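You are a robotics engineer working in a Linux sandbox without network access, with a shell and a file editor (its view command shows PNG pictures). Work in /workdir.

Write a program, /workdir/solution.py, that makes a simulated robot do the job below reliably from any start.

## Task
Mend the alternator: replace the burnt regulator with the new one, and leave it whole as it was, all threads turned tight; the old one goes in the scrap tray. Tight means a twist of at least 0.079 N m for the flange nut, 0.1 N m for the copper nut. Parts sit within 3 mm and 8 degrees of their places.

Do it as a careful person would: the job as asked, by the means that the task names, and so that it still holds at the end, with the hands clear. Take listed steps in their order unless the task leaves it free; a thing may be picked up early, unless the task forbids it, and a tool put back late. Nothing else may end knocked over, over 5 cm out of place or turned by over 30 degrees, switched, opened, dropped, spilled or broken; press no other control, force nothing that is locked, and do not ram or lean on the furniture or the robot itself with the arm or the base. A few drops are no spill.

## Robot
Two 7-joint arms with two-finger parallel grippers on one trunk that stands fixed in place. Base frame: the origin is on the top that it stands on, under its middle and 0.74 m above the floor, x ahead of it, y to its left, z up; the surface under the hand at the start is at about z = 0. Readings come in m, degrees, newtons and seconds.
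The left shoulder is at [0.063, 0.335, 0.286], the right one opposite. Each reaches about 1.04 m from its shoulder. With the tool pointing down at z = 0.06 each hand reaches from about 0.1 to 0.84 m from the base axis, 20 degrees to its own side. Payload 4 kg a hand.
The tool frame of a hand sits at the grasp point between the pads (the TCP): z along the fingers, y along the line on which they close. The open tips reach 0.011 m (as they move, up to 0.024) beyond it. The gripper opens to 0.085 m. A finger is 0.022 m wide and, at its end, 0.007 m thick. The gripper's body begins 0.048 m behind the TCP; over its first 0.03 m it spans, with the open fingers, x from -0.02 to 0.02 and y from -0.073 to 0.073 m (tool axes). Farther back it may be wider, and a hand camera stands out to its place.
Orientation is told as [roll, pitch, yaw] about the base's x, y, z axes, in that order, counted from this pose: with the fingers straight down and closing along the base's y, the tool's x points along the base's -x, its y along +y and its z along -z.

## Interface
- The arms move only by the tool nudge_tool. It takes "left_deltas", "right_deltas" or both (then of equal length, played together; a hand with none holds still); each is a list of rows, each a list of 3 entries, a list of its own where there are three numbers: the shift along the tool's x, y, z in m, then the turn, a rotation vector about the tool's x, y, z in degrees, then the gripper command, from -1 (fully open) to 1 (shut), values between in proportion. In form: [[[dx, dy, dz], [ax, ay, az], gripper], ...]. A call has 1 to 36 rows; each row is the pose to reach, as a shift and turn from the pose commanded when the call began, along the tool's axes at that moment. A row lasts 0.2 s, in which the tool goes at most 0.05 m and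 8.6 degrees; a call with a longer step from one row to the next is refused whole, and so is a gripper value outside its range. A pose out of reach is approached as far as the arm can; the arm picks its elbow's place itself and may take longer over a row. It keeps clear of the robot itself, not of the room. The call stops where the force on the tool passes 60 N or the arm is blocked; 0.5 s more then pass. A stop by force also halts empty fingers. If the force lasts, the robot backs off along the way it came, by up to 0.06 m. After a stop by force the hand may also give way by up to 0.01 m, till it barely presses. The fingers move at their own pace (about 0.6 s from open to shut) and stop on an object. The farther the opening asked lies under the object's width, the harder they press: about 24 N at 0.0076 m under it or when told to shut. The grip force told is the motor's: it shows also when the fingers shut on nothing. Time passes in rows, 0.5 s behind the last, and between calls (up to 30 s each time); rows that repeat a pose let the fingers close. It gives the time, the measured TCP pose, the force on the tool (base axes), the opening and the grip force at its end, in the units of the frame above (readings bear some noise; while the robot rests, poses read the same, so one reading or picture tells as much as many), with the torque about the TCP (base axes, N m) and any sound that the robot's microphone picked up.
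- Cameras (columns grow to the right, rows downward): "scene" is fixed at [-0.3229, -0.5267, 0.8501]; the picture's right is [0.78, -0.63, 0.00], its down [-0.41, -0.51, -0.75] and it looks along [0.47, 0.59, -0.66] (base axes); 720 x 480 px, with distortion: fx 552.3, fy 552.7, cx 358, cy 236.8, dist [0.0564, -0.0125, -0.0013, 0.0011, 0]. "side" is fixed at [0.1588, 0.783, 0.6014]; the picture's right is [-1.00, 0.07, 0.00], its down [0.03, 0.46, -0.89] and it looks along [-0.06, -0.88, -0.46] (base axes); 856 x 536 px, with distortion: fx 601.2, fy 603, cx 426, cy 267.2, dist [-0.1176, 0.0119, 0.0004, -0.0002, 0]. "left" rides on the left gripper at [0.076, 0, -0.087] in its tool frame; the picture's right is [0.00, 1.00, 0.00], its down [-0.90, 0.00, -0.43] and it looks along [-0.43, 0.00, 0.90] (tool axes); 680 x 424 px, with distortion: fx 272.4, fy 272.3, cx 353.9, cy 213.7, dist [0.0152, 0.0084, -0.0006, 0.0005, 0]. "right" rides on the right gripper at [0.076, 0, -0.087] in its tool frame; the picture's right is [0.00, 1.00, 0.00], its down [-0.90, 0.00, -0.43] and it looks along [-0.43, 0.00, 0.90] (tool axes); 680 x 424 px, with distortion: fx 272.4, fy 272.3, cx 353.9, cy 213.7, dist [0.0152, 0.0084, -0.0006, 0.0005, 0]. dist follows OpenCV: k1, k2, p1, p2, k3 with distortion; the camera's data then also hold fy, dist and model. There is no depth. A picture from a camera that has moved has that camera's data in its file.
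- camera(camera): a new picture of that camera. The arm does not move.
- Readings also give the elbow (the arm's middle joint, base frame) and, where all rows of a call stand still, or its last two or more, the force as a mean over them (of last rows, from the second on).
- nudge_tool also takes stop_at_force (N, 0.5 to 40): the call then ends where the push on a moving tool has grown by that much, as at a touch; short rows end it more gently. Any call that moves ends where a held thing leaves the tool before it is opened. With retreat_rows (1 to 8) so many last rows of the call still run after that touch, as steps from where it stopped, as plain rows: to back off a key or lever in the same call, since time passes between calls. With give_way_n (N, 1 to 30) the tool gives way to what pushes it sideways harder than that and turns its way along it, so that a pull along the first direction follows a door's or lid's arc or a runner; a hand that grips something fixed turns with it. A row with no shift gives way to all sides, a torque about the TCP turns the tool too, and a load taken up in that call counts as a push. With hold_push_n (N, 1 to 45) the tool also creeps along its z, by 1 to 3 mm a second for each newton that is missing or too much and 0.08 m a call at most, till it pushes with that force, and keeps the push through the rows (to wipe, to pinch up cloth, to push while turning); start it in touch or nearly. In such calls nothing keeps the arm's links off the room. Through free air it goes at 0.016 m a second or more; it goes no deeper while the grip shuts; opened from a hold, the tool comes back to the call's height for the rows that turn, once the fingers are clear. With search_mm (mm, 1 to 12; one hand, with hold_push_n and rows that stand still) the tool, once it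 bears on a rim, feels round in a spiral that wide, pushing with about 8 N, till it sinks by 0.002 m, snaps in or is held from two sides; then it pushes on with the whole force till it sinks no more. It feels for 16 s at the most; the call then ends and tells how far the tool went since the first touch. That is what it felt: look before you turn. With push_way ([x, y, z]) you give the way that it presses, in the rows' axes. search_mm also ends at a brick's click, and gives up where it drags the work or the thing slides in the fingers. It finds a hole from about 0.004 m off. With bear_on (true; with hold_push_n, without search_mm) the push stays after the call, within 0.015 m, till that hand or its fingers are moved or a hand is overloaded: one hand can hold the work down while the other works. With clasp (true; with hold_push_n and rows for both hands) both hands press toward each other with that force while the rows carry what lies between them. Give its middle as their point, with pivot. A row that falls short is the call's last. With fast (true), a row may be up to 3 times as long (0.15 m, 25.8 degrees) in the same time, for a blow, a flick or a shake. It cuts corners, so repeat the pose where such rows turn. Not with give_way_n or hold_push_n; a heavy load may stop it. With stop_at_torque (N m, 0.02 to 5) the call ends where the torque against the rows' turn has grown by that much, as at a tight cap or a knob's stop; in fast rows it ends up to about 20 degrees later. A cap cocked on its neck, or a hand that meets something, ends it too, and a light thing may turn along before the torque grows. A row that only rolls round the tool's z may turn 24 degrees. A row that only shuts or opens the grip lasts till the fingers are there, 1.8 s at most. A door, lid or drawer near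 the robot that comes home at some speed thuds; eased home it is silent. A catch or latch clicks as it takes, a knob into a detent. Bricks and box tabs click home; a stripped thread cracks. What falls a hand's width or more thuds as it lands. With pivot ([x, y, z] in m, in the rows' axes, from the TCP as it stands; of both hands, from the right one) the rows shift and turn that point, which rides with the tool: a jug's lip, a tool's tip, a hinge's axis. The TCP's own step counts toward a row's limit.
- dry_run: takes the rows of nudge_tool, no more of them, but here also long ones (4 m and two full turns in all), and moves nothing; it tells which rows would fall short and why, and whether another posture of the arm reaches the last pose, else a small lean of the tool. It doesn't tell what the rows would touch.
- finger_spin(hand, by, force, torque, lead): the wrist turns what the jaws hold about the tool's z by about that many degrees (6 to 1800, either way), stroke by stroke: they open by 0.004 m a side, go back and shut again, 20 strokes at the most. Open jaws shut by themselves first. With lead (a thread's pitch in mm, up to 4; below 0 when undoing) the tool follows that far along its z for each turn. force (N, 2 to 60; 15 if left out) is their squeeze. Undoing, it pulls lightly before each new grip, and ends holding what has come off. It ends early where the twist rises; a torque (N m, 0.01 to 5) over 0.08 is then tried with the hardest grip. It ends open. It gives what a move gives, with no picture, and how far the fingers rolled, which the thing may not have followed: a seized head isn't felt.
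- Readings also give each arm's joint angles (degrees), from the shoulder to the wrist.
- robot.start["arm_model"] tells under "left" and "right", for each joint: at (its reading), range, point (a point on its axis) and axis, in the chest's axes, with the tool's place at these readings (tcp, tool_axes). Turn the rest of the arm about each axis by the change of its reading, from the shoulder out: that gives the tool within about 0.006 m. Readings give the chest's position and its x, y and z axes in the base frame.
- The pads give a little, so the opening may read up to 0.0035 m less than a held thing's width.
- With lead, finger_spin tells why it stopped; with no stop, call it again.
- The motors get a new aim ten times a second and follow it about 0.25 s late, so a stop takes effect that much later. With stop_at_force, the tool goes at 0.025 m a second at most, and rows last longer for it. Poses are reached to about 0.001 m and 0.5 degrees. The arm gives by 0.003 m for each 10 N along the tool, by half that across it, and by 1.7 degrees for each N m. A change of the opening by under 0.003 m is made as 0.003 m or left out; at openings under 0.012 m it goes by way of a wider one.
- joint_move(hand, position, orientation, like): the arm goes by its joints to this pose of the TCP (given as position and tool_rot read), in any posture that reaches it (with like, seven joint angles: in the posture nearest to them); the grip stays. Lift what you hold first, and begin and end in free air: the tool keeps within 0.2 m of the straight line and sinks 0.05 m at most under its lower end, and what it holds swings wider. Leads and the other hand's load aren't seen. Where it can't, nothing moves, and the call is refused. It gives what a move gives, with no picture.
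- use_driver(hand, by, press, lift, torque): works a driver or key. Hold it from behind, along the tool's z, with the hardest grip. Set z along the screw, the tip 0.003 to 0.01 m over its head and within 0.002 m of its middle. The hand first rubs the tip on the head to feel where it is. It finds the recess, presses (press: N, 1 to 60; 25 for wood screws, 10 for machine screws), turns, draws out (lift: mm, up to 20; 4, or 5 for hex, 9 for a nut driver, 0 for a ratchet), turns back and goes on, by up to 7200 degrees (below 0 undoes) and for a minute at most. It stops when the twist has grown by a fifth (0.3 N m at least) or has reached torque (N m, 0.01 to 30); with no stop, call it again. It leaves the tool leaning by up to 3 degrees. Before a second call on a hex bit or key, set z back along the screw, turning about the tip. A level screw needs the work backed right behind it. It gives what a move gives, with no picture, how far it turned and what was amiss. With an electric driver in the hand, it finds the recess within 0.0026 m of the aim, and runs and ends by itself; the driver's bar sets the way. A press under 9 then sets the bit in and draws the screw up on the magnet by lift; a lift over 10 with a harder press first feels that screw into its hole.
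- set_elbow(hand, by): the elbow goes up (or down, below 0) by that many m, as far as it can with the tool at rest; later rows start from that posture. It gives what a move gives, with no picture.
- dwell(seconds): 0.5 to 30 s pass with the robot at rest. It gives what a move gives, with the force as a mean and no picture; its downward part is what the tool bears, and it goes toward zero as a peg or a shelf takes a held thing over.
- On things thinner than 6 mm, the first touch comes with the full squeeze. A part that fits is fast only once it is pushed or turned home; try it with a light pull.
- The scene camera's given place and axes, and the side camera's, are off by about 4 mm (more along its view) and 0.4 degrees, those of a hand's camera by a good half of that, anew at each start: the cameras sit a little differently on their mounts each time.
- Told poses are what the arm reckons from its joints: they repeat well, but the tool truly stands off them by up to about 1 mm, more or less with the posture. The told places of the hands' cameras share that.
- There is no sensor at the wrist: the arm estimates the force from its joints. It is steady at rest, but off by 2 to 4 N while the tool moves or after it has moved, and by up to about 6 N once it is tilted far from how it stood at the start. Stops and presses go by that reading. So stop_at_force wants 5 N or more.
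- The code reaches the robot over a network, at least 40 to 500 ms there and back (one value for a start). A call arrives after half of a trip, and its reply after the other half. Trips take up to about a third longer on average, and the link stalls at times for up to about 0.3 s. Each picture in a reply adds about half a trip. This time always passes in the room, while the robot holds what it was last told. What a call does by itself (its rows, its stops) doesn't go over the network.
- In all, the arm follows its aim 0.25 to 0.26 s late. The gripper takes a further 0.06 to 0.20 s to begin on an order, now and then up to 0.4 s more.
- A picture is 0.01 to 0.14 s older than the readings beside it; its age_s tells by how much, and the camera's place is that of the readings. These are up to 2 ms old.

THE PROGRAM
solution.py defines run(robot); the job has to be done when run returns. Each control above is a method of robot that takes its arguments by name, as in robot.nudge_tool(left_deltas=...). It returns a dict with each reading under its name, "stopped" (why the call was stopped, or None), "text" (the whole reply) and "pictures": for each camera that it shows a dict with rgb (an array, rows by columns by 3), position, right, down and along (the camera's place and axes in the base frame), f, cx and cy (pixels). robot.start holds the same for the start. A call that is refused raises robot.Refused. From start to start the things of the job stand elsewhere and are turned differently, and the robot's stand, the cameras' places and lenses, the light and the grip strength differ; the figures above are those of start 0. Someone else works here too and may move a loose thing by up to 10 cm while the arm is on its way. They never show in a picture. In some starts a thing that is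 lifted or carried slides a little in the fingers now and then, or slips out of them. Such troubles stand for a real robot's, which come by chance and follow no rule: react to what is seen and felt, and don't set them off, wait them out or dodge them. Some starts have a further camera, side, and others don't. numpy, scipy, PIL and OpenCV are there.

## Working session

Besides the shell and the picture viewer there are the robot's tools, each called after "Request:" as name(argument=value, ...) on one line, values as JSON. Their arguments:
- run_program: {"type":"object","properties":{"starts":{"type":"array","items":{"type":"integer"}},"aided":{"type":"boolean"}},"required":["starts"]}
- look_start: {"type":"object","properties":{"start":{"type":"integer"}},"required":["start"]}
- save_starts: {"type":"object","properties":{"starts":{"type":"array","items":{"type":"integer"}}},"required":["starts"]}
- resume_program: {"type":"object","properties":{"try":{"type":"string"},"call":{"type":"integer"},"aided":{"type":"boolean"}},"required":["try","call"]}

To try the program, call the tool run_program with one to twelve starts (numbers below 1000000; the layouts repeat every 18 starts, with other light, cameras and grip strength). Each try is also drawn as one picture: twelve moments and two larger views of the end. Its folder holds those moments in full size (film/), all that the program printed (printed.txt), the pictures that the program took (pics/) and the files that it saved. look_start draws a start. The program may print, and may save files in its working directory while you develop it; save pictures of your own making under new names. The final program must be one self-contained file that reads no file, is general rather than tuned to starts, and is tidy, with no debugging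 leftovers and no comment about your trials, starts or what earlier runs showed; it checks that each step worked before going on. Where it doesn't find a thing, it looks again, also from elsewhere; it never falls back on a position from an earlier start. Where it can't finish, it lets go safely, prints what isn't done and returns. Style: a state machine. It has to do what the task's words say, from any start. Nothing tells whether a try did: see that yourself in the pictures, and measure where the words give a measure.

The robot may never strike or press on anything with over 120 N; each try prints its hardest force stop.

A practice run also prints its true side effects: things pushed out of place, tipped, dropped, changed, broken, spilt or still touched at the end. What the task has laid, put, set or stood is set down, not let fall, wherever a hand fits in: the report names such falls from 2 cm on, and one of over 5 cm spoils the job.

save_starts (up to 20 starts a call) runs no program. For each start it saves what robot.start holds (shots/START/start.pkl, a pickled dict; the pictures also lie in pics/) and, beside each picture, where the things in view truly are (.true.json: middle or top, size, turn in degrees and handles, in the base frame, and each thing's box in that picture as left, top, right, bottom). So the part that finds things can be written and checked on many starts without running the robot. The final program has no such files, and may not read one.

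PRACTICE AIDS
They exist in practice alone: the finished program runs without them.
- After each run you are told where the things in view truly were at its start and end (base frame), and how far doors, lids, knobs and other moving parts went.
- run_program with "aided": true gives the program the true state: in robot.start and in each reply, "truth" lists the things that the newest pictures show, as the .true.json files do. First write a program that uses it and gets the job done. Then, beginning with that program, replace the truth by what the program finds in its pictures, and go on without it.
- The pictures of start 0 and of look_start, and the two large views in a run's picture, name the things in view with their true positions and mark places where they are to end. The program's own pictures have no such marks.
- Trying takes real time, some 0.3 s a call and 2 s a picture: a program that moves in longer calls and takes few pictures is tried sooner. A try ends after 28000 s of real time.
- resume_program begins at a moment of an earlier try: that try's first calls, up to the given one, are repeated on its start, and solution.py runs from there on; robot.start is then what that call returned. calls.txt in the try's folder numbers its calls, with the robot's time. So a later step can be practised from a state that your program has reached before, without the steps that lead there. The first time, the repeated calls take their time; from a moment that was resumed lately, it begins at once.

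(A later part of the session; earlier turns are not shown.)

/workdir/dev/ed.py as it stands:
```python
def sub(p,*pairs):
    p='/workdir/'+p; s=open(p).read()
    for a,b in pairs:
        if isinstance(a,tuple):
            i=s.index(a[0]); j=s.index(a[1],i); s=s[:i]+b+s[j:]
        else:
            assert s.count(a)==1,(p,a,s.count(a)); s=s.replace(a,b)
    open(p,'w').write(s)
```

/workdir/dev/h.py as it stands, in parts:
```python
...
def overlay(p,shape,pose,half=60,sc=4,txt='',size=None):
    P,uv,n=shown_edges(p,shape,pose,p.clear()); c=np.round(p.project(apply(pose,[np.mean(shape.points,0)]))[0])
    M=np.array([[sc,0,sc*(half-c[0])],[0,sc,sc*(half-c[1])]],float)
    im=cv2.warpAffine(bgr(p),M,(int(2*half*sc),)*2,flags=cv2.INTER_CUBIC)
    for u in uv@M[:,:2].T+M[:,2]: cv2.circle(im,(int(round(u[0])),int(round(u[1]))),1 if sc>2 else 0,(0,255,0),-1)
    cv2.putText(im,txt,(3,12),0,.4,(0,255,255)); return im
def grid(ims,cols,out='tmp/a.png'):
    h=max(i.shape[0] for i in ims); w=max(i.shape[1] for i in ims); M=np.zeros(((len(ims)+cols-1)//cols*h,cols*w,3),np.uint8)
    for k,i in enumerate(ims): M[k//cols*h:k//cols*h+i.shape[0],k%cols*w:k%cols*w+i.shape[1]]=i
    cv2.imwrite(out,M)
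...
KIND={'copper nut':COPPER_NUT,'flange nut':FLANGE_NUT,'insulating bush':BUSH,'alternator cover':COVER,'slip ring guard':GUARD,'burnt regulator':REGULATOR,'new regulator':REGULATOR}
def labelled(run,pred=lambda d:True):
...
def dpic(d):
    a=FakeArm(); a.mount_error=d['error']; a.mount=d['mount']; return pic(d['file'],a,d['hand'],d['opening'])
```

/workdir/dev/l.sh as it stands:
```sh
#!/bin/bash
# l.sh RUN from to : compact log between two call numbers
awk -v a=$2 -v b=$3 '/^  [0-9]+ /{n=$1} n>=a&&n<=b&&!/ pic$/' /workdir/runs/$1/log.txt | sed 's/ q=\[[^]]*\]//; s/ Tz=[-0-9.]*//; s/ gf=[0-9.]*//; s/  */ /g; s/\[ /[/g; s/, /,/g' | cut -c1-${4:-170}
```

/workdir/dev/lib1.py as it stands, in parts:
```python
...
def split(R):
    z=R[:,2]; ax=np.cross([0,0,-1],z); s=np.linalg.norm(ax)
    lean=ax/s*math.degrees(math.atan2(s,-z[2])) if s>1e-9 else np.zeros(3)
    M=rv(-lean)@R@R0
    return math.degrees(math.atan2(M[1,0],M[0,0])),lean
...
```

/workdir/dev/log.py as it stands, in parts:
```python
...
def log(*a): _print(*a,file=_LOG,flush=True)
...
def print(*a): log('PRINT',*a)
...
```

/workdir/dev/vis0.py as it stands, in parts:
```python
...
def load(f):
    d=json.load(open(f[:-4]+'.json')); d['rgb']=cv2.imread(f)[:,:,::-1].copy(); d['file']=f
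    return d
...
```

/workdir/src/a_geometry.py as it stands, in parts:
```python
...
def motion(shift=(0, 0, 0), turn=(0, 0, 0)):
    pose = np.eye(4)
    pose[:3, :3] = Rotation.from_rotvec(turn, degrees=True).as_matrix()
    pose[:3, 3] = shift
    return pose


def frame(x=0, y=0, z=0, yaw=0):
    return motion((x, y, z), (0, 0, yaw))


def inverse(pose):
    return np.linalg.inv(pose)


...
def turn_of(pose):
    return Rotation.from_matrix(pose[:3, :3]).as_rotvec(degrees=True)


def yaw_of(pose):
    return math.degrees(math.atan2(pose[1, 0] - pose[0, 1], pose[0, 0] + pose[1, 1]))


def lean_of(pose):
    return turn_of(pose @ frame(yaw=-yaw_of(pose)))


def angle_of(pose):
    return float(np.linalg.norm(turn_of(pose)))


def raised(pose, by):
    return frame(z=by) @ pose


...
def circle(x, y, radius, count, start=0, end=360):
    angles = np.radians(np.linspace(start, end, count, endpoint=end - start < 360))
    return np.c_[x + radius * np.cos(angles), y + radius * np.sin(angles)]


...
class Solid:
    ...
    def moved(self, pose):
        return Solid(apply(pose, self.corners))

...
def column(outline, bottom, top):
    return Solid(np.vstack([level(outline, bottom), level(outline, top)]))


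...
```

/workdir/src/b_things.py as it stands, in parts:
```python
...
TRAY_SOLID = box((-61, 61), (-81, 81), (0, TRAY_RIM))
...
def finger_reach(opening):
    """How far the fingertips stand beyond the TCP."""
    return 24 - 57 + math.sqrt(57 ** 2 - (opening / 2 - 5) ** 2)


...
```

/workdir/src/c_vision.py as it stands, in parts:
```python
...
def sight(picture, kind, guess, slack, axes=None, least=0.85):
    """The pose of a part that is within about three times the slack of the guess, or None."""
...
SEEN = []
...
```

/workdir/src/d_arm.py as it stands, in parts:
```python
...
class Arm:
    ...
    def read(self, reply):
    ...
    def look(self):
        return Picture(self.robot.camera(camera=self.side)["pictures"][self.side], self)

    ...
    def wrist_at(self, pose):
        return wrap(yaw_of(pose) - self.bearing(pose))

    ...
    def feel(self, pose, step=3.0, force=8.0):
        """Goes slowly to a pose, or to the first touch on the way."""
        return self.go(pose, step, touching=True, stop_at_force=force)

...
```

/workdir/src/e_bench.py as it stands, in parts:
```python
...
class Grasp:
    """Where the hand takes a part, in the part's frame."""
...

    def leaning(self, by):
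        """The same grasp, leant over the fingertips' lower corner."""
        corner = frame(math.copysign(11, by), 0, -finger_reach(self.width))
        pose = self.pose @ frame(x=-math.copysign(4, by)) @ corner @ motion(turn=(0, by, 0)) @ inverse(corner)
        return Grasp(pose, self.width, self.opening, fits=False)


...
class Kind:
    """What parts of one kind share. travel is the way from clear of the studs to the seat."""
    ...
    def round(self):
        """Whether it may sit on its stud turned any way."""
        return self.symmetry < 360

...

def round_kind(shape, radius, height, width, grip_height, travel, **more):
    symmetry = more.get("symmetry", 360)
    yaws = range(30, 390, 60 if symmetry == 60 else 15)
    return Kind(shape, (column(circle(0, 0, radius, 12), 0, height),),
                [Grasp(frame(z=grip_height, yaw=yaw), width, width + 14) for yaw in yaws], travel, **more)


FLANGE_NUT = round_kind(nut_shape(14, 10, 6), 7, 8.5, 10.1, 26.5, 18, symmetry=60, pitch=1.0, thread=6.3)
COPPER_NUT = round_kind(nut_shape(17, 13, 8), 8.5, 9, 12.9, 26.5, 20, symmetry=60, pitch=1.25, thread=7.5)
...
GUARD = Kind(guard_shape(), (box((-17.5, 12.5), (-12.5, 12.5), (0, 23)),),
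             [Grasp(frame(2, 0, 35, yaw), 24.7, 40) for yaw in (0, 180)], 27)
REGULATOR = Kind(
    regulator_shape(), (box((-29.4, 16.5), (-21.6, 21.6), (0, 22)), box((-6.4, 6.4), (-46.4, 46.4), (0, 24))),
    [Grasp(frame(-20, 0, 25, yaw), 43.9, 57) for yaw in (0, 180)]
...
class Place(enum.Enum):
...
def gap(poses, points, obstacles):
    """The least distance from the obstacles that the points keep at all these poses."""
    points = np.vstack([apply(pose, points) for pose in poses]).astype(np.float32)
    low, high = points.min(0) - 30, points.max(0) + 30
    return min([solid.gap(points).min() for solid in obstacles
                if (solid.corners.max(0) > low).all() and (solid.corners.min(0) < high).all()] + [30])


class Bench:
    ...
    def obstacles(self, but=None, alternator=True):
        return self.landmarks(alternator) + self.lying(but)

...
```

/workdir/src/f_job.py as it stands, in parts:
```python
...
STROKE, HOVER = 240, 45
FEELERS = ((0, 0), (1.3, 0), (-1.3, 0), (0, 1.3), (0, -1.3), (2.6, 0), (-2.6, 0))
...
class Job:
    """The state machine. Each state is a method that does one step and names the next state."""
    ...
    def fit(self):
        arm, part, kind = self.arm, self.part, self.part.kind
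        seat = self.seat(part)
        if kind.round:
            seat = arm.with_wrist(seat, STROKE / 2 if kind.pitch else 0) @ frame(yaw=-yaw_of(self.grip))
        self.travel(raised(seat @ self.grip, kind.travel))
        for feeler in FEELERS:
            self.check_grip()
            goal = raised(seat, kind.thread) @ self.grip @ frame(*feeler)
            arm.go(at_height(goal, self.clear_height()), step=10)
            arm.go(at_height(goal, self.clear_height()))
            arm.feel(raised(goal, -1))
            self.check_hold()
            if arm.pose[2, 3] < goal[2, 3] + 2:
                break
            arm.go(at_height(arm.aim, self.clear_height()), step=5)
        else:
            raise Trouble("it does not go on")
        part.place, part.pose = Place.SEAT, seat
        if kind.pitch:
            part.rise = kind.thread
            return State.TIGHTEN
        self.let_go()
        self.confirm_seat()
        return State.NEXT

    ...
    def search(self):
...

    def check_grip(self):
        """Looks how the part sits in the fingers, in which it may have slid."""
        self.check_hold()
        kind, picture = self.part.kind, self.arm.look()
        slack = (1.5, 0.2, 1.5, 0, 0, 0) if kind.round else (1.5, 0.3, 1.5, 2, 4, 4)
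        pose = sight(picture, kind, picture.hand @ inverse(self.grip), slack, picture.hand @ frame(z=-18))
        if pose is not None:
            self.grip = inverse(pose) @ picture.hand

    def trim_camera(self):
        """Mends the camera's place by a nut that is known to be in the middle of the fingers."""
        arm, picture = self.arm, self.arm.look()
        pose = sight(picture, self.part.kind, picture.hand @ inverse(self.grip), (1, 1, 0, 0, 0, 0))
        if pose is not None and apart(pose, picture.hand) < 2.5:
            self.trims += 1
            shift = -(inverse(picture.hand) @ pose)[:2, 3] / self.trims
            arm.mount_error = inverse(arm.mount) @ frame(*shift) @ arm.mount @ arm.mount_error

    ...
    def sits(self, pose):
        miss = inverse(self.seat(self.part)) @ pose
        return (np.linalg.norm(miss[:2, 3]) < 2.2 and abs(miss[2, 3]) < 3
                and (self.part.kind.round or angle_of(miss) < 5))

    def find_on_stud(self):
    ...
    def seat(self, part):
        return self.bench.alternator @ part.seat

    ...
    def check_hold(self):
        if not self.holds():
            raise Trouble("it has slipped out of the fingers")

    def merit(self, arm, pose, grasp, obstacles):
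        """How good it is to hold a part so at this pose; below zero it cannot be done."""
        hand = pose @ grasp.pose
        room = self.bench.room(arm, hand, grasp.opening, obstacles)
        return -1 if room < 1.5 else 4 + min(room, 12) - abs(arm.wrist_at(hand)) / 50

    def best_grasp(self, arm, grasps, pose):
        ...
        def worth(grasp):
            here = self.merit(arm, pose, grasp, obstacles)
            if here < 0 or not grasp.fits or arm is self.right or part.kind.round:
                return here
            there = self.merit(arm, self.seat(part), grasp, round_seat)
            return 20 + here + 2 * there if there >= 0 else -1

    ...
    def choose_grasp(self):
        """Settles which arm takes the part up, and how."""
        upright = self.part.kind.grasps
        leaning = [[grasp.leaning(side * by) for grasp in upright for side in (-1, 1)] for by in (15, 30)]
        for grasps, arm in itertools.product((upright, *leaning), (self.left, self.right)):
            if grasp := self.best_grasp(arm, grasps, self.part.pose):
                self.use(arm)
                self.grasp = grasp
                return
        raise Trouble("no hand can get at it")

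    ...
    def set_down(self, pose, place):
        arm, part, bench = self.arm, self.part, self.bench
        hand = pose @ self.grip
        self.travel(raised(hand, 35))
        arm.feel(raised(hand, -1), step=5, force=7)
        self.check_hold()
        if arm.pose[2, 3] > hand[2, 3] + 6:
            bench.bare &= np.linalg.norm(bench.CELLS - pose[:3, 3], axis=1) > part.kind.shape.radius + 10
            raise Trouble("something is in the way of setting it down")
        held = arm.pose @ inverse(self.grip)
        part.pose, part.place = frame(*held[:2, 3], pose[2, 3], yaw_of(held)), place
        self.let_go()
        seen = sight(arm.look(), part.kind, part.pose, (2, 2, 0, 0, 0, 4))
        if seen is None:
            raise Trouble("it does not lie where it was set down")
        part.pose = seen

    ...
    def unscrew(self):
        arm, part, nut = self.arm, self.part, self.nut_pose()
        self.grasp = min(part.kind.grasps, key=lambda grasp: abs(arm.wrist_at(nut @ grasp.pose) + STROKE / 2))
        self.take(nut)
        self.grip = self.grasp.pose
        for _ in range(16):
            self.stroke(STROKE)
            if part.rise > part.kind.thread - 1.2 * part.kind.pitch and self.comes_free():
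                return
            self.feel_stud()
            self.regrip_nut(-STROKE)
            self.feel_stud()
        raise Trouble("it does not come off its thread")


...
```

```bash
cd /workdir && cat > dev/w1.py <<'E'
exec(open('dev/h.py').read())
ims=[]
for run in sorted(glob.glob('runs/023_*')):
    D=list(labelled(run,lambda d:d['state']=='FIT' and d['place']=='HAND' and d['part']==sys.argv[1]))
    for d in D[:1]:
        p=dpic(d); k=KIND[d['part']]; g=d['exp']
        q=sight(p,k,g,(1.5,0.3,1.5,2,4,4),p.hand@frame(z=-18))
        print(run[14:],(inverse(p.hand)@q)[:3,3],(inverse(p.hand)@d['true'])[:3,3],turn_of(inverse(p.hand)@q),round(yaw_of(inverse(p.hand)@d['true'])),SEEN[-1])
        ims.append(overlay(p,k.shape,q,45,3.4,run[14:]))
grid(ims,4)
E
python3 dev/w1.py 'slip ring guard'
```

```text
1 [ -3.98  -0.08 -34.77] [ -5.06   1.42 -34.42] [-0.19 -0.21  1.75] 0 (np.float64(0.5566770558626011), 0.8688524590163934)
15 [  0.21   0.1  -31.8 ] [ -2.64  -0.36 -35.5 ] [ 0.27  1.46 -0.27] -4 (np.float64(0.49954709937299624), 0.7241379310344828)
16 [ -1.27   0.16 -32.76] [ -3.17  -0.93 -35.85] [ 0.5   0.84 -0.13] -2 (np.float64(0.5467774758556093), 0.8135593220338984)
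2 [ -4.52   0.1  -35.04] [ -4.18   1.99 -35.77] [ 0.09  3.18 -1.38] -3 (np.float64(0.49389508149848604), 0.8360655737704918)
4 [ -1.83  -0.07 -34.17] [ -1.01  -0.21 -36.61] [-0.33  0.55 -1.47] 0 (np.float64(0.579783786117919), 0.6779661016949152)
70 [ -2.5    0.04 -34.07] [ -4.52   1.22 -35.06] [0.18 0.24 1.13] -1 (np.float64(0.5836343312687826), 0.8688524590163934)
75 [ -2.23  -0.22 -34.54] [ -1.4   -1.36 -36.37] [-0.24  0.91  0.12] -4 (np.float64(0.5738377022731668), 0.8360655737704918)
77 [ -2.17  -0.29 -34.84] [ -2.83  -1.4  -34.94] [-0.23 -0.8   0.66] 0 (np.float64(0.5809093876710582), 0.9193548387096774)
79 [ -1.3    0.26 -31.64] [ -2.75   0.8  -35.57] [0.74 1.89 0.41] 0 (np.float64(0.5249126600807652), 0.7627118644067796)
80 [ -2.46  -0.11 -34.89] [ -3.78   0.96 -35.67] [0.25 0.27 1.31] 1 (np.float64(0.5851386892163639), 0.8666666666666667)
81 [ -2.6    0.04 -32.63] [ -4.58   1.19 -35.22] [-0.28  0.55 -2.91] 0 (np.float64(0.5689478556056644), 0.8448275862068966)
```

View /workdir/tmp/a.png

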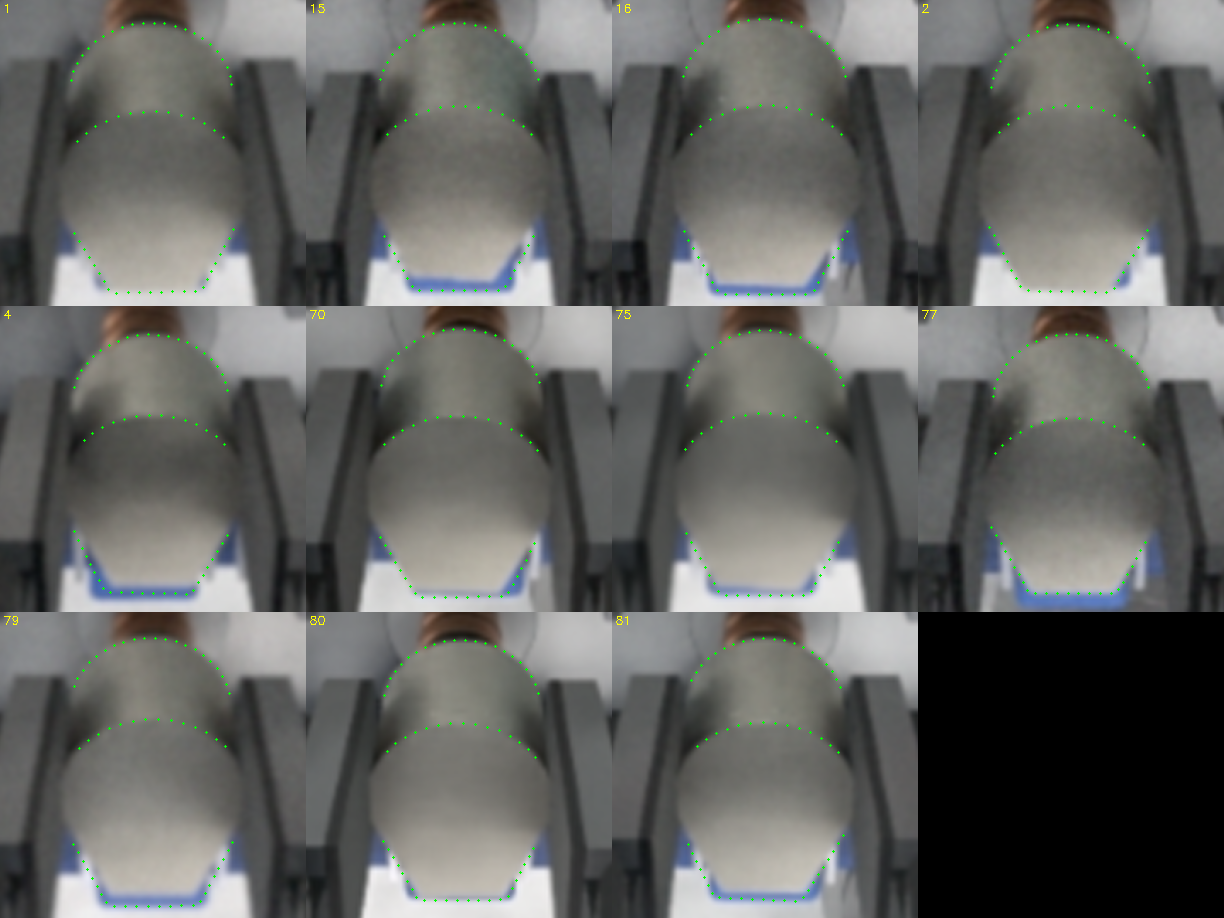

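```bash
cd /workdir && cat > dev/slides.py <<'E'
import re,sys,glob,numpy as np
# true pose of the held part in the hand frame, from first lift to the last move before opening
for f in sorted(glob.glob('/workdir/runs/%s_*/log.txt'%sys.argv[1])):
    part=None; ref=None; done=False
    for l in open(f):
        if l.startswith('STATE'): st=l.split(' call')[0][6:]
        m=re.match(r'  (\d+) \[\d+\] . (\d+) \[(.*?)\] w=(\S+) gf=(\S+).* T \[(.*?)\] tilt (\d+)(.*)',l)
        if 'left the tool' in l: print(f[14:-8],st,l[:50].strip(),'SLIP')
        if not m: continue
        T=np.array(m[6].split(),float); gf=float(m[5]); hold=gf>10 and float(m[4])>5
        if not hold or 'TIGHTEN' in st or ('TAKE_OFF' in st and 'nut' in st): ref=None; continue
        if ref is None: ref=T; t0=int(m[7]); done=False; continue
        d=T-ref; d[3]=(d[3]+180)%360-180
        if 'stopped' in m[8]: done=True
        if not done and (abs(d[0])>2.6 or abs(d[2])>1.9 or abs(d[3])>2.6 or int(m[7])-t0>1): print(f[14:-8],st,m[1],'rows',m[2],'z',m[3].split()[2],d.round(1),'tilt',m[7]); done=True
E
python3 dev/slides.py 023; python3 dev/slides.py 022; python3 dev/slides.py 016; dev/l.sh 023_start1 339 362 | grep -v '^ [0-9]'; dev/l.sh 023_start4 372 440 | grep -v '^ [0-9]'; dev/l.sh 023_start75 270 280;  dev/l.sh 023_start75 280 470 | grep -v '^ [0-9]'
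```

```text
023_start1 FIT new regulator 218 rows 2 z 202.3 [-0.3  1.9 -0.6  0.2] tilt 2
023_start10 PUT_ASIDE alternator cover 166 rows 19 z 93.2 [ 0.  -0.2 -0.5  3. ] tilt 0
023_start10 FIT new regulator 210 rows 20 z 400.2 [ 0.2  0.1 -4.6  0.2] tilt 7
023_start15 FIT new regulator 238 rows 15 z 205.3 [-0.1  0.2 -2.9  0. ] tilt 5
023_start16 PUT_ASIDE insulating bush 70 rows 11 z 60.5 [ 0.1  0.   0.3 12.9] tilt 0
023_start16 SCRAP burnt regulator 175 rows 13 z 200. [ 0.7 -0.2 -2.7  0.1] tilt 5
023_start2 FIT slip ring guard 235 rows 14 z 196.4 [-0.1  0.7 -0.5 -1.9] tilt 4
023_start2 FIT flange nut 269 rows 22 z 206.2 [ 0.3  0.5 -2.  -0.3] tilt 0
023_start75 FIT slip ring guard 252 rows 0 z 400. [ 0.2 -1.2  0.7 -2.8] tilt 1
023_start75 FIT alternator cover 276 [751] l 19 [ 330.3 -266.7  241.7  -59.6] w=0 SLIP
023_start75 FIT alternator cover PRINT alternator cover: the arm has not got there SLIP
023_start75 FIT flange nut 359 rows 19 z 205.8 [-0.3  0.7 -2.9  0.4] tilt 0
023_start79 FIT slip ring guard 211 rows 2 z 192.5 [-0.5  0.5 -0.4 -0.2] tilt 2
023_start79 FIT alternator cover 253 rows 2 z 251.2 [-1.   0.9 -1.9  0.5] tilt 0
023_start81 FIT new regulator 194 rows 2 z 204.2 [-0.1 -0.5 -1.3  0.3] tilt 3
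016_start39 SCRAP burnt regulator 178 rows 13 z 44.1 [ 0.8 -1.  -3.9  0.1] tilt 6
016_start40 FIT alternator cover 230 rows 16 z 249.7 [ 0.3 -0.4 -0.2  2.9] tilt 0
016_start40 FIT alternator cover 368 rows 16 z 250.3 [ 0.1 -0.9 -2.9  2. ] tilt 0
016_start44 PUT_ASIDE insulating bush 70 rows 11 z 39.7 [-0.5 -0.1  2.7 -1. ] tilt 0
016_start45 FIT slip ring guard 211 rows 21 z 195.6 [-0.8  0.2 -0.4 -4.8] tilt 0
016_start47 TAKE_OFF burnt regulator 175 [513] l 11 [154.3 119.8 204.3  -0.1] w=20.0 SLIP
016_start47 FIT new regulator 215 rows 36 z 203.7 [ 1.5  0.4 -3.3  0.1] tilt 4
STATE FIT insulating bush call 339 t 891 cpu 20
 sight insulating bush 0.70 0.67 vs guess [-1.2 1.3 0.8 0. 0. -0. ] vs true [-0.1 -2. 0.2 0. ] tilt 0
 sight insulating bush 0.73 0.52 vs guess [-0.4 -0.8 -4.4 0. 0. 0. ] vs true [-0.6 0.8 -4.4 0. ] tilt 0
PRINT insulating bush: it does not sit in its place
NOTE SEAT [([0.235,0.149,0.167],-91.0,0)]
STATE BACK_OFF insulating bush call 348 t 902 cpu 21
STATE SEARCH insulating bush call 350 t 904 cpu 21
 sight insulating bush 0.84 0.51 vs guess [-0.1 -1.4 -8.6 0. 0. 0. ] vs true [-0.3 0.1 -3.6 0. ] tilt 0
STATE PICK_UP insulating bush call 353 t 906 cpu 21
 sight insulating bush 0.75 0.69 vs guess [-0.2 -0.2 0. 0. 0. 0. ] vs true [-0.5 -0. -3.6 0. ] tilt 0
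STATE FIT insulating bush call 361 t 914 cpu 21
 sight copper nut 0.75 0.90 vs guess [-0.9 -0.3 0.1 -0. 0. -0. ] vs true [-0.9 -0. 0.9 0. ] tilt 0
STATE TIGHTEN copper nut call 375 t 1065 cpu 21
 sight copper nut 0.60 0.83 vs guess [-0.3 -0.7 3.4 0. 0. 0. ] vs true [-0.5 -0. 3.4 0. ] tilt 0
PRINT copper nut: it does not sit in its place
NOTE SEAT [([0.235,0.15,0.177],125.0,0)]
STATE BACK_OFF copper nut call 399 t 1184 cpu 21
STATE SEARCH copper nut call 401 t 1187 cpu 21
 sight copper nut 0.77 0.69 vs guess [-1. -1. -1.8 0. 0. 0. ] vs true [-1.3 -0.3 3.2 0. ] tilt 0
STATE TAKE_OFF copper nut call 404 t 1190 cpu 21
 271 [744] l 4 [331.4 -267.1 86. -59.6] w=39.5 F=[-0.7,-0.7,1.7] T [1.7 -1.5 -86. 59.6] tilt 0 
 272 [746] l 7 [330.6 -267.6 56.1 -59.6] w=39.5 F=[-2.9,-0.7,2.2] T [1.2 -0.5 -56.1 59.6] tilt 0 
 273 [748] l 1 [330.6 -267.6 56.4 -59.6] w=27.9 F=[-2.8,-0.8,2.5] T [1.2 -0.5 -56.4 59.6] tilt 0 
 274 [749] l 6 [330.6 -267.8 76.5 -59.6] w=27.9 F=[-1.9,-0.4,-1.4] T [1. -0.4 -56.5 59.6] tilt 0 
STATE FIT alternator cover call 274 t 749 cpu 19
 276 [751] l 19 [330.3 -266.7 241.7 -59.6] w=0.0 F=[0.4,0.0,2.8] T [4. 29.3 -241.8 62.6] tilt 0 stopped in row 5 (left hand): the held thing left the tool; the commanded 
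PRINT alternator cover: the arm has not got there (stopped in row 5 (left hand): the held thing left the tool; the commanded pose is now the measured one)
NOTE HAND [([0.359,-0.256,0.024],-87.0,0)]
STATE BACK_OFF alternator cover call 276 t 751 cpu 19
 277 [753] l 1 [330.3 -266.7 241.7 -59.6] w=41.2 F=[0.7,0.3,2.7] T [4.5 29.3 -241.8 62.6] tilt 0 
 278 [754] l 3 [330.8 -266.8 262. -59.6] w=41.2 F=[-0.2,-1.1,1.7] T [4. 28.9 -262.1 62.6] tilt 0 
STATE SEARCH alternator cover call 278 t 754 cpu 19
 280 [756] l 5 [303.4 -206.8 220.4 -65.5] w=41.2 F=[-2.2,0.4,0.1] T abs [359. -256. 0. 3.] tilt 0 
 scan [0.59,0.37,0.31,0.29] [[357.0,-255.0,0.0,5.0],[195.0,-77.0,4.0,-119.0],[191.0,-77.0,4.0,-82.0]]
 scan [0.75,0.31,0.28,0.28] [[359.0,-255.0,0.0,3.0],[229.0,-19.0,4.0,159.0],[245.0,-57.0,4.0,41.0]]
 scan [0.27,0.25,0.25,0.2] [[261.0,77.0,12.0,50.0],[235.0,57.0,12.0,89.0],[201.0,-71.0,4.0,166.0]]
 scan [0.68,0.25,0.24,0.24] [[357.0,-253.0,0.0,3.0],[203.0,-75.0,4.0,-41.0]]
 sight alternator cover 0.73 0.81 vs guess [-0.5 0.4 0. 0. 0. 0.6] vs true [-0.6 1.4 0. 0.2] tilt 0
STATE PICK_UP alternator cover call 293 t 797 cpu 93
 sight alternator cover 0.78 0.75 vs guess [-0. 0. 0. 0. 0. 0.] vs true [-0.6 1.4 0. 0.2] tilt 0
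STATE FIT alternator cover call 301 t 807 cpu 94
 sight alternator cover 0.74 0.73 vs guess [0.6 -1.8 -0.3 0.2 0.3 -0.2] vs true [-1.1 1.3 0.2 0.4] tilt 0
 sight alternator cover 0.78 0.87 vs guess [-1. 1.1 0.6 -0.4 -0.5 -0. ] vs true [-0.7 0.7 0.6 0. ] tilt 0
STATE PICK_UP flange nut call 310 t 822 cpu 94
 sight flange nut 0.64 0.83 vs guess [0.1 -0.2 0. 0. 0. 0. ] vs true [-0.4 1.4 0. 0. ] tilt 0
STATE FIT flange nut call 318 t 834 cpu 94
 sight flange nut 0.55 0.90 vs guess [-0.4 0.5 -1.7 -0. -0. 0. ] vs true [-2. 0.3 -1.1 0. ] tilt 1
STATE TIGHTEN flange nut call 324 t 844 cpu 94
 sight flange nut 0.77 0.95 vs guess [-0.1 0.2 2.6 0. 0. -0. ] vs true [-0.2 0.8 2.6 0. ] tilt 0
STATE PICK_UP flange nut call 349 t 965 cpu 94
 sight flange nut 0.64 0.93 vs guess [0.5 0.2 0. 0. 0. -0. ] vs true [-0.3 0.7 0. 0. ] tilt 0
STATE FIT flange nut call 357 t 978 cpu 95
 sight flange nut 0.70 0.98 vs guess [-2.2 -1. -2.4 -0. 0. 0. ] vs true [-1.5 1.1 0.5 0. ] tilt 0
 sight flange nut 0.73 0.98 vs guess [0.2 0.2 -0.5 0. -0. 0. ] vs true [-1.2 1.2 0.4 0. ] tilt 0
STATE TIGHTEN flange nut call 368 t 992 cpu 95
 sight flange nut 0.68 0.93 vs guess [-0. 0.6 2.7 0. 0. -0. ] vs true [-0.2 1. 2.7 0. ] tilt 0
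STATE PICK_UP insulating bush call 393 t 1110 cpu 95
 sight insulating bush 0.96 0.97 vs guess [-0.7 0.1 0. 0. 0. 0. ] vs true [-1. 1. 0. 0.] tilt 0
STATE FIT insulating bush call 401 t 1121 cpu 95
 sight insulating bush 0.64 0.62 vs guess [1.3 -1.5 -0.6 0. 0. 0. ] vs true [-1.4 1.2 -0.5 0. ] tilt 0
 sight insulating bush 0.83 0.85 vs guess [0. 0.2 3.1 0. 0. -0. ] vs true [-0.1 -0.2 3.1 0. ] tilt 0
PRINT insulating bush: it does not sit in its place
NOTE SEAT [([0.235,0.151,0.167],-91.0,0)]
STATE BACK_OFF insulating bush call 410 t 1132 cpu 95
STATE SEARCH insulating bush call 412 t 1135 cpu 95
 sight insulating bush 0.84 0.81 vs guess [-0.3 0.4 -1.5 0. 0. -0. ] vs true [-0.4 -0. 3.5 0. ] tilt 0
STATE PICK_UP insulating bush call 415 t 1137 cpu 95
 sight insulating bush 0.81 0.86 vs guess [0.4 0. 0. 0. 0. -0. ] vs true [0. 0. 3.5 0. ] tilt 0
STATE FIT insulating bush call 423 t 1146 cpu 95
 sight insulating bush 0.66 0.60 vs guess [1.3 -1.3 -1.2 0. 0. 0. ] vs true [-0.3 1.1 2.8 0. ] tilt 0
 sight insulating bush 0.62 0.73 vs guess [0.3 -0.2 0.8 -0. 0. 0. ] vs true [-0.4 0.5 3. 0. ] tilt 0
 sight insulating bush 0.64 0.73 vs guess [0.2 -0.2 0.3 0. -0. 0. ] vs true [-0.1 0.8 3.5 0. ] tilt 0
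 sight insulating bush 0.65 0.73 vs guess [0. 0.1 -0. 0. 0. 0. ] vs true [-0.2 0.3 3.7 0. ] tilt 0
 sight insulating bush 0.64 0.72 vs guess [0.2 -0.2 0.6 0. 0. 0. ] vs true [0.7 0. 3.6 0. ] tilt 0
 sight insulating bush 0.63 0.69 vs guess [-0. -0. -0.5 -0. 0. 0. ] vs true [-0.2 0.5 3.5 0. ] tilt 0
 sight insulating bush 0.65 0.66 vs guess [0.1 -0.2 0.8 -0. 0. -0. ] vs true [-0.1 0.4 3.8 0. ] tilt 0
PRINT insulating bush: it does not go on
NOTE HAND [([0.231,0.154,0.195],-91.0,0)]
STATE BACK_OFF insulating bush call 460 t 1192 cpu 96
STATE PUT_ASIDE insulating bush call 460 t 1192 cpu 96
 sight insulating bush 0.96 0.96 vs guess [-3.4 2.8 0. 0. 0. -0. ] vs true [-1.3 1.7 0. 0. ] tilt 0
STATE PICK_UP insulating bush call 466 t 1200 cpu 96
 sight insulating bush 0.96 0.95 vs guess [-0. 0. 0. 0. 0. -0.] vs true [-1.3 1.7 0. 0. ] tilt 0
```

```bash
cd /workdir && cat dev/t3.py; dev/l.sh 023_start10 218 226; dev/l.sh 023_start70 337 346;  dev/l.sh 023_start15 190 196; dev/l.sh 023_start77 187 193
```

```text
# planner check on all layouts, with a synthetic bare map
exec(open('/workdir/dev/h.py').read())
class R:
    start={s+k:v for s,y in(('left',.14),('right',-.15)) for k,v in(('_tool_rot',[0,0,0]),('_position',[.35,y,.45]),('_width',.085))}
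    def dry_run(s,**k): return {'every row is in reach':1}
def truths(n):
    T={}
    for f in glob.glob(f'shots/{n}/pics/*.true.json')+glob.glob(f'shots/{n}/*.true.json'):
        d=json.load(open(f)); d=d if isinstance(d,list) else d.get('things',d.get('truth'))
        T.update({t['name']:t for t in d})
    for r in glob.glob(f'runs/013_start{n+18}/truth.json'): T.update(json.load(open(r)))
    return T
if __name__=='__main__':
  ims=[]
  for n in range(18):
    j=Job(R()); arm=j.arm=j.left; j.use=lambda a:setattr(j,'arm',a); b=j.bench; T=truths(n)
    b.alternator=at_height(tpose(T['alternator cover']),0); b.leaflet=tpose(T['alternator leaflet']); b.tray=at_height(tpose(T['scrap']),0)
    if 'new regulator' in T: j.new.pose=tpose(T['new regulator']); j.new.place=Place.TABLE
    b.bare=np.ones(len(b.CELLS),bool); t0=time.time()
    for s in b.obstacles()+[box((-10,10),(-30,30),(0,20)).moved(b.alternator@frame(235,-330))]: b.bare&=s.gap(b.CELLS+(0,0,4))>4
    im=cv2.resize(np.dstack([b.bare.reshape(len(b.XS),-1)[::-1,::-1]*200]*3).astype(np.uint8),None,fx=1.5,fy=1.5,interpolation=0); o=[]; k=1.5/4
    px=lambda p:(int((420-p[1,3])*k),int((540-p[0,3])*k))
    for r in (NEAREST,FARTHEST-30): cv2.circle(im,px(frame(60,330)),int(r*k),(0,200,200))
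    cv2.line(im,px(b.alternator@frame(-300,370)),px(b.alternator@frame(400,370)),(255,0,0)); cv2.putText(im,str(n),(150,15),0,.5,(0,255,255))
    try:
      b.kept_free=[COVER.bodies[0].moved(j.parking(j.layers[4],COVER.grasps[0]))]
      for part in j.layers:
        if part.kind is COVER: b.kept_free=[]
        j.part=part; g=j.best_grasp(arm,part.kind.grasps,j.seat(part)); part.pose=j.parking(part,g); 
        arm.aim=raised(j.seat(part)@g.pose,part.kind.travel); arm.jaws=0; arm.opening=g.width
        w=b.way(arm,raised(part.pose@g.pose,15),[apply(inverse(g.pose),part.kind.skin)]); o.append((len(w),round(max(p[2,3] for p in w))))
        part.place=Place.TABLE; cv2.circle(im,px(part.pose),int(part.kind.skin[:,0].max()*k),(0,0,255),-1); cv2.line(im,px(part.pose),px(part.pose@g.pose@frame(60)),(0,255,0))
      j.part=j.new; j.choose_grasp(); g=j.grasp
      if g:
        cv2.line(im,px(j.new.pose@g.pose),px(j.new.pose@g.pose@frame(100)),(255,0,0) if g.fits else (255,0,255),2)
        a=j.arm; a.aim=raised(j.new.pose@g.pose,20); j.new.place=Place.HAND; p=j.seat(j.new)@frame(z=45)
        if not g.fits or a is j.right: p=j.parking(j.new,g); cv2.circle(im,px(p),17,(255,0,255))
        w=b.way(a,raised(p@g.pose,15),[apply(inverse(g.pose),REGULATOR.skin)]); o.append((a.side,lean_of(g.pose).round(),len(w),round(max(p[2,3] for p in w))))
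      print(n,o[-1:],g and (g.fits,round(yaw_of(g.pose)),g.width),round(time.time()-t0,1))
    except Trouble as e: print(n,o,e)
    ims.append(im)
  grid(ims,5)
 218 [616] l 1 [150.1 119.9 161.8 -179.9] w=56.8 F=[-1.1,0.4,1.2] T [-20.1 -0.1 -30.2 179.9] tilt 0 
 219 [618] l 4 [150.3 119.9 204.8 -179.9] w=56.8 F=[-2.2,0.2,1.8] T [-15.6 0.1 -72.8 179.9] tilt 0 
 sight new regulator 0.60 0.86 vs guess [-0.3 -0.1 -0.1 0.3 -1.1 0.1] vs true [0.3 -0.2 -0.1 0. ] tilt 0
STATE PICK_UP slip ring guard call 220 t 618 cpu 19
 222 [624] l 25 [123.1 -34.6 80. -44. ] w=40.0 F=[-1.3,0.8,1.7] T [-4.1 -0.3 -80. -1. ] tilt 0 
 sight slip ring guard 0.51 0.69 vs guess [-0. 0. 0. 0. 0. 0.] vs true [1.7 -1.9 0. 1. ] tilt 0
 225 [626] l 4 [122.7 -35. 64.6 -44.1] w=40.0 F=[0.4,1.3,1.4] T abs [193.9 -20.6 0. -39. ] tilt 0 
 226 [628] l 7 [122.9 -35.2 34.9 -44.1] w=40.0 F=[-1.4,-0.1,2.2] T abs [193.9 -20.6 0. -39. ] tilt 0 
 337 [955] l 1 [185.6 98. 185.7 -61.3] w=34.7 F=[0.0,0.2,1.2] T [-2. 0.4 -24.7 61.3] tilt 0 
 338 [956] l 4 [185.6 97.8 231.2 -61.3] w=34.7 F=[0.0,0.9,-1.4] T [-2.2 0.5 -70.2 61.3] tilt 0 
 sight insulating bush 0.76 0.73 vs guess [-0.1 -0.5 -2.6 0. 0. 0. ] vs true [-0.1 -0.7 -2.6 0. ] tilt 0
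STATE PICK_UP copper nut call 339 t 956 cpu 20
 341 [960] l 11 [284.9 170.4 71.5 -30.2] w=26.7 F=[0.8,0.9,0.3] T [-2.6 0.6 -71.5 -149.8] tilt 0 
 sight copper nut 0.86 0.97 vs guess [0.4 -0.3 0. 0. 0. 0. ] vs true [0.8 -1.9 0. 0. ] tilt 0
 344 [963] l 4 [283.8 170. 56.7 -30.2] w=26.7 F=[-0.2,1.0,0.8] T abs [258. 244. 0. 173.] tilt 0 
 345 [966] l 8 [284. 170.2 26.8 -30.2] w=26.7 F=[-1.1,0.2,0.8] T abs [253. 258. 0. 174.] tilt 0 
 346 [967] l 1 [284.1 170.2 26.9 -30.2] w=0.0 F=[-1.1,0.2,0.7] T abs [253. 258. 0. 174.] tilt 0 
PRINT copper nut: the fingers have not taken it
NOTE LOOSE [([0.253,0.258,0.005],84.0,0)]
STATE BACK_OFF copper nut call 346 t 967 cpu 20
 190 [528] l 1 [227.3 -87.7 29.6 -67.4] w=56.8 F=[0.6,-1.2,1.2] T [20. 0.6 -25.6 0.4] tilt 0 
 191 [530] l 4 [227.2 -87.6 74.9 -67.5] w=56.8 F=[1.7,-0.7,0.3] T [20.2 0.7 -70.9 0.5] tilt 0 
 sight burnt regulator 0.58 0.91 vs guess [0.9 1.2 0. 0. 0. 0.1] vs true [0.7 -0.2 0. -0.4] tilt 0
STATE PICK_UP new regulator call 192 t 530 cpu 17
 194 [533] l 8 [84.4 -95.3 70.1 -72.4] w=60.0 F=[3.0,-1.1,1.1] T abs [17.2 -123.6 0. 13. ] tilt 0 
 sight new regulator 0.02 0.00 NONE 
PRINT new regulator: it is not where it was
NOTE LOOSE [([0.011,-0.125,0.012],-77.0,0)]
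STATE BACK_OFF new regulator call 195 t 533 cpu 17
 196 [534] l 1 [84.6 -95.3 70.2 -72.4] w=60.0 F=[3.1,-1.1,1.0] T abs [17.2 -123.6 0. 13. ] tilt 0 
 187 [490] l 1 [216.1 -181.3 27.6 -73.7] w=56.8 F=[-0.3,0.0,0.5] T [20. 1.1 -23.6 -0.3] tilt 0 
 188 [491] l 4 [215.8 -181.4 73. -73.6] w=56.8 F=[-0.6,0.2,-2.5] T [19.8 1.3 -69. -0.4] tilt 0 
 sight burnt regulator 0.59 0.92 vs guess [-0. 1. 0. 0. 0. 0.1] vs true [0.2 -0.7 0. 0.4] tilt 0
STATE PICK_UP new regulator call 189 t 491 cpu 16
 191 [494] l 11 [55.2 -128.8 70.4 -19.9] w=56.8 F=[0.3,0.2,-0.7] T abs [7.9 -105.5 0. -23. ] tilt 0 
 sight new regulator 0.02 0.01 NONE 
PRINT new regulator: it is not where it was
NOTE LOOSE [([0.002,-0.103,0.012],-113.0,0)]
STATE BACK_OFF new regulator call 192 t 494 cpu 17
 193 [495] l 1 [55.4 -128.8 70.2 -20. ] w=56.8 F=[0.3,0.1,-0.8] T abs [7.9 -105.5 0. -23. ] tilt 0 
```

```bash
cd /workdir && python3 - <<'E'
import sys; sys.path.insert(0,'/workdir/dev')
from ed import sub
sub('src/e_bench.py',
 ('''    def leaning(self, by):
        """The same grasp, leant over the fingertips' lower corner."""
        corner = frame(math.copysign(11, by), 0, -finger_reach(self.width))
        pose = self.pose @ frame(x=-math.copysign(4, by)) @ corner @ motion(turn=(0, by, 0)) @ inverse(corner)
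        return Grasp(pose, self.width, self.opening, fits=False)
''','''    def cramped(self, lean):
        """The same grasp with the jaws less wide, leant over the fingertips' lower corner."""
        corner = frame(11 * np.sign(lean), 0, -finger_reach(self.width))
        pose = self.pose @ frame(x=-4 * np.sign(lean)) @ corner @ motion(turn=(0, lean, 0)) @ inverse(corner)
        return Grasp(pose, self.width, self.width + 8, self.fits and lean == 0)
'''),
 ('''[Grasp(frame(2, 0, 35, yaw), 24.7, 40) for yaw in (0, 180)], 27)''',
  '''[Grasp(frame(2, 0, 35, yaw), 24.7, 40) for yaw in (0, 180)]
             + [Grasp(frame(0, 0, 35, yaw), 24.7, 40, fits=False) for yaw in (22, 158, 202, 338)]
             + [Grasp(frame(-2.5, 0, 35, yaw), 29.9, 44, fits=False) for yaw in (90, 270)], 27)'''))
sub('src/f_job.py',
 ('''        upright = self.part.kind.grasps
        leaning = [[grasp.leaning(side * by) for grasp in upright for side in (-1, 1)] for by in (15, 30)]
        for grasps, arm in itertools.product((upright, *leaning), (self.left, self.right)):
''','''        plain = self.part.kind.grasps
        cramped = [[grasp.cramped(lean) for grasp in plain for lean in {-by, by}] for by in (0, 15, 30, 45)]
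        for grasps, arm in itertools.product((plain, *cramped), (self.left, self.right)):
'''))
E
cat > dev/mc.py <<'E'
exec(open('/workdir/dev/h.py').read())
import re
class R:
    start=pickle.load(open('shots/0/start.pkl','rb')); Refused=ValueError
    def dry_run(s,**k): return {'every row is in reach':1}
def job_of(run):
    D=pickle.load(open(run+'/pics.pkl','rb')); d=[d for d in D if d['tray'] is not None][0]
    j=Job(R()); j.arm=j.left; j.use=lambda a:setattr(j,'arm',a); b=j.bench; b.alternator,b.leaflet,b.tray=d['alt'],d['leaflet'],d['tray']
    todo=list(j.layers)
    for d in D:
        if d['state']=='PUT_ASIDE' and todo and d['part']==todo[0].name: p=todo.pop(0); p.pose=d['pose']; p.place=Place.LOOSE
    m=re.search(r'^SURVEY \[.*?\] \[.*?\] \[.*?\] \[(.*?)\]',open(run+'/log.txt').read(),re.M); j.new.pose=frame(*map(float,m[1].split())); j.new.place=Place.LOOSE
    j.burnt.place=Place.TRAY; j.burnt.pose=raised(b.tray,4); return j
if __name__=='__main__':
  rng=np.random.default_rng(0); C=collections.defaultdict(collections.Counter); bad=[]
  for run in sorted(glob.glob(sys.argv[1])):
    j=job_of(run); b=j.bench
    for part in (j.new,*j.layers[::-1]):
        if part.pose is None: continue
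        home=part.pose; j.part=part; obs=b.obstacles(but=part)+[TRAY_SOLID.moved(b.tray)]; k=0
        for _ in range(200):
            a=rng.uniform(0,6.28); r=rng.uniform(60,100); part.pose=frame(r*np.cos(a),r*np.sin(a))@home@frame(yaw=rng.uniform(-10,10))
            if gap([part.pose],part.kind.skin,obs)<8 or part.pose[0,3]<-20 or part.pose[1,3]>b.alternator[1,3]+340: continue
            k+=1
            try: j.choose_grasp(); g=j.grasp; C[part.name][j.arm.side[0]+('F' if g.fits else '')+str(round(np.linalg.norm(lean_of(g.pose))))+('n' if g.opening<g.width+9 else '')]+=1
            except Trouble: C[part.name]['NONE']+=1; bad.append((run[14:],part.name[-5:],part.pose[:2,3].round().tolist()))
            if k>=int(sys.argv[2]): break
        part.pose=home; part.place=Place.SEAT
  for k,v in C.items(): print(k,sorted(v.items()))
  print(bad)
E
time python3 dev/mc.py 'runs/023_*' 8
```

```text
slip ring guard [('NONE', 2), ('l0', 23), ('l0n', 2), ('l15n', 13), ('l30n', 3), ('lF0', 46), ('r0', 7)]
alternator cover [('l15n', 13), ('lF0', 59), ('rF0', 24)]
flange nut [('NONE', 13), ('l15n', 32), ('l30n', 10), ('l45n', 4), ('lF0', 123), ('lF0n', 3), ('r30n', 1), ('r45n', 1), ('rF0', 5)]
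insulating bush [('NONE', 2), ('l15n', 16), ('l30n', 1), ('l45n', 4), ('lF0', 61), ('lF0n', 1), ('rF0', 11)]
copper nut [('NONE', 6), ('l15n', 7), ('l30n', 2), ('l45n', 2), ('lF0', 63), ('r45n', 1), ('rF0', 13), ('rF0n', 2)]
new regulator [('NONE', 5), ('l0', 18), ('l15n', 5), ('l30n', 3), ('lF0', 43), ('r0', 7), ('rF0', 1)]
[('1', 'e nut', [62.0, -25.0]), ('1', ' bush', [296.0, 124.0]), ('1', ' bush', [306.0, 115.0]), ('10', 'guard', [94.0, 38.0]), ('10', 'guard', [87.0, 42.0]), ('10', 'e nut', [47.0, -257.0]), ('10', 'e nut', [148.0, -61.0]), ('10', 'r nut', [306.0, -100.0]), ('15', 'lator', [92.0, -8.0]), ('15', 'e nut', [294.0, 137.0]), ('15', 'e nut', [346.0, 126.0]), ('15', 'r nut', [196.0, -13.0]), ('15', 'r nut', [85.0, 4.0]), ('15', 'r nut', [70.0, -19.0]), ('15', 'r nut', [59.0, -44.0]), ('16', 'e nut', [-11.0, -64.0]), ('4', 'e nut', [293.0, 51.0]), ('75', 'r nut', [68.0, -15.0]), ('77', 'e nut', [282.0, -127.0]), ('79', 'e nut', [292.0, 156.0]), ('80', 'lator', [68.0, 32.0]), ('80', 'lator', [80.0, 39.0]), ('80', 'lator', [73.0, 34.0]), ('80', 'lator', [78.0, 1.0]), ('80', 'e nut', [296.0, 100.0]), ('80', 'e nut', [275.0, -27.0]), ('81', 'e nut', [95.0, -257.0]), ('81', 'e nut', [111.0, -266.0])]
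real	0m41.861s
user	0m41.810s
sys	0m0.091s
```

```bash
cd /workdir && python3 - <<'E'
import sys; sys.path.insert(0,'/workdir/dev')
from ed import sub
sub('src/e_bench.py',
 (('def round_kind(','FLANGE_NUT ='),'''def round_kind(shape, radius, height, width, grip_height, travel, symmetry=360, **more):
    grasps = [Grasp(frame(z=grip_height, yaw=30 + yaw), width, width + 14, fits=symmetry != 60 or yaw % 60 == 0)
              for yaw in range(0, 360, 15)]
    return Kind(shape, (column(circle(0, 0, radius, 12), 0, height),), grasps, travel, symmetry, **more)


'''))
sub('src/f_job.py',
 ('''            if here < 0 or not grasp.fits or arm is self.right or part.kind.round:
                return here
            there = self.merit(arm, self.seat(part), grasp, round_seat)
''','''            if here < 0 or not grasp.fits or arm is self.right:
                return here
            there = 0 if part.kind.round else self.merit(arm, self.seat(part), grasp, round_seat)
'''),
 ('''        self.grasp = min(part.kind.grasps, key=lambda grasp: abs(arm.wrist_at(nut @ grasp.pose) + STROKE / 2))
''','''        self.grasp = min((grasp for grasp in part.kind.grasps if grasp.fits),
                         key=lambda grasp: abs(arm.wrist_at(nut @ grasp.pose) + STROKE / 2))
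'''),
 ('''        for feeler in FEELERS:
            self.check_grip()
''','''        taken = self.grip
        for feeler in FEELERS:
            self.grip = self.seen_grip(taken)
'''),
 ("            arm.feel(raised(goal, -1))\n            self.check_hold()\n            if arm.pose[2, 3] < goal[2, 3] + 2:",
  "            arm.feel(raised(goal, -2))\n            self.check_hold()\n            if arm.pose[2, 3] < goal[2, 3] + (2.8 if kind.pitch else 5):"),
 (('    def check_grip(self):','    def trim_camera'),'''    def seen_grip(self, taken):
        """How the part sits in the fingers, in which it may have turned or slid down since it was taken."""
        self.check_hold()
        kind, picture = self.part.kind, self.arm.look()
        pads, expected = picture.hand @ frame(z=-18), picture.hand @ inverse(taken)
        for down in (1.5, 0.1):
            slack = (1.5, 0.2, down, 0, 0, 0) if kind.round else (1.5, 0.3, down, 2, 4, 4)
            pose = sight(picture, kind, expected, slack, pads)
            if pose is not None and (pose @ inverse(expected) @ pads)[2, 3] < pads[2, 3] + 0.8:
                return inverse(pose) @ picture.hand
        return taken

'''),
 ('''        miss = inverse(self.seat(self.part)) @ pose
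        return (np.linalg.norm(miss[:2, 3]) < 2.2 and abs(miss[2, 3]) < 3
                and (self.part.kind.round or angle_of(miss) < 5))
''','''        """Whether the part is seen in its seat. A picture tells a small part's height only roughly."""
        kind, miss = self.part.kind, inverse(self.seat(self.part)) @ pose
        return (np.linalg.norm(miss[:2, 3]) < 2.2 and abs(miss[2, 3]) < (3 if kind.shape.radius > 30 else 7)
                and (kind.round or angle_of(miss) < 5))
'''),
 ("arm.pose[2, 3] > hand[2, 3] + 6:","arm.pose[2, 3] > hand[2, 3] + 10:"))
E
python3 dev/mc.py 'runs/023_*' 8; grep -n "COVER = \|def round" -A1 src/e_bench.py | head; for s in 2 70 77 79 80; do grep -A8 'STATE FIT' runs/023_start$s/log.txt | grep -c stopped; done
```

```text
slip ring guard [('NONE', 2), ('l0', 23), ('l0n', 2), ('l15n', 13), ('l30n', 3), ('lF0', 46), ('r0', 7)]
alternator cover [('l15n', 13), ('lF0', 59), ('rF0', 24)]
flange nut [('NONE', 2), ('l0', 14), ('l15n', 30), ('l30n', 12), ('l45n', 5), ('lF0', 123), ('lF0n', 1), ('r0', 3), ('rF0', 2)]
insulating bush [('NONE', 2), ('l15n', 16), ('l30n', 1), ('l45n', 4), ('lF0', 61), ('lF0n', 1), ('rF0', 11)]
copper nut [('NONE', 3), ('l0', 6), ('l0n', 1), ('l15n', 4), ('l30n', 5), ('l45n', 1), ('lF0', 63), ('r0', 10), ('rF0', 3)]
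new regulator [('NONE', 5), ('l0', 18), ('l15n', 5), ('l30n', 3), ('lF0', 43), ('r0', 7), ('rF0', 1)]
[('1', 'e nut', [62.0, -25.0]), ('1', ' bush', [296.0, 124.0]), ('1', ' bush', [306.0, 115.0]), ('10', 'guard', [94.0, 38.0]), ('10', 'guard', [87.0, 42.0]), ('15', 'lator', [92.0, -8.0]), ('15', 'r nut', [85.0, 4.0]), ('15', 'r nut', [70.0, -19.0]), ('4', 'e nut', [293.0, 51.0]), ('75', 'r nut', [68.0, -15.0]), ('80', 'lator', [68.0, 32.0]), ('80', 'lator', [80.0, 39.0]), ('80', 'lator', [73.0, 34.0]), ('80', 'lator', [78.0, 1.0])]
32:    def round(self):
33-        """Whether it may sit on its stud turned any way."""
--
41:def round_kind(shape, radius, height, width, grip_height, travel, symmetry=360, **more):
42-    grasps = [Grasp(frame(z=grip_height, yaw=30 + yaw), width, width + 14, fits=symmetry != 60 or yaw % 60 == 0)
--
50:COVER = round_kind(cover_shape(), 66, 48, 27.1, 57, 64)
51-GUARD = Kind(guard_shape(), (box((-17.5, 12.5), (-12.5, 12.5), (0, 23)),),
1
2
2
4
2
```

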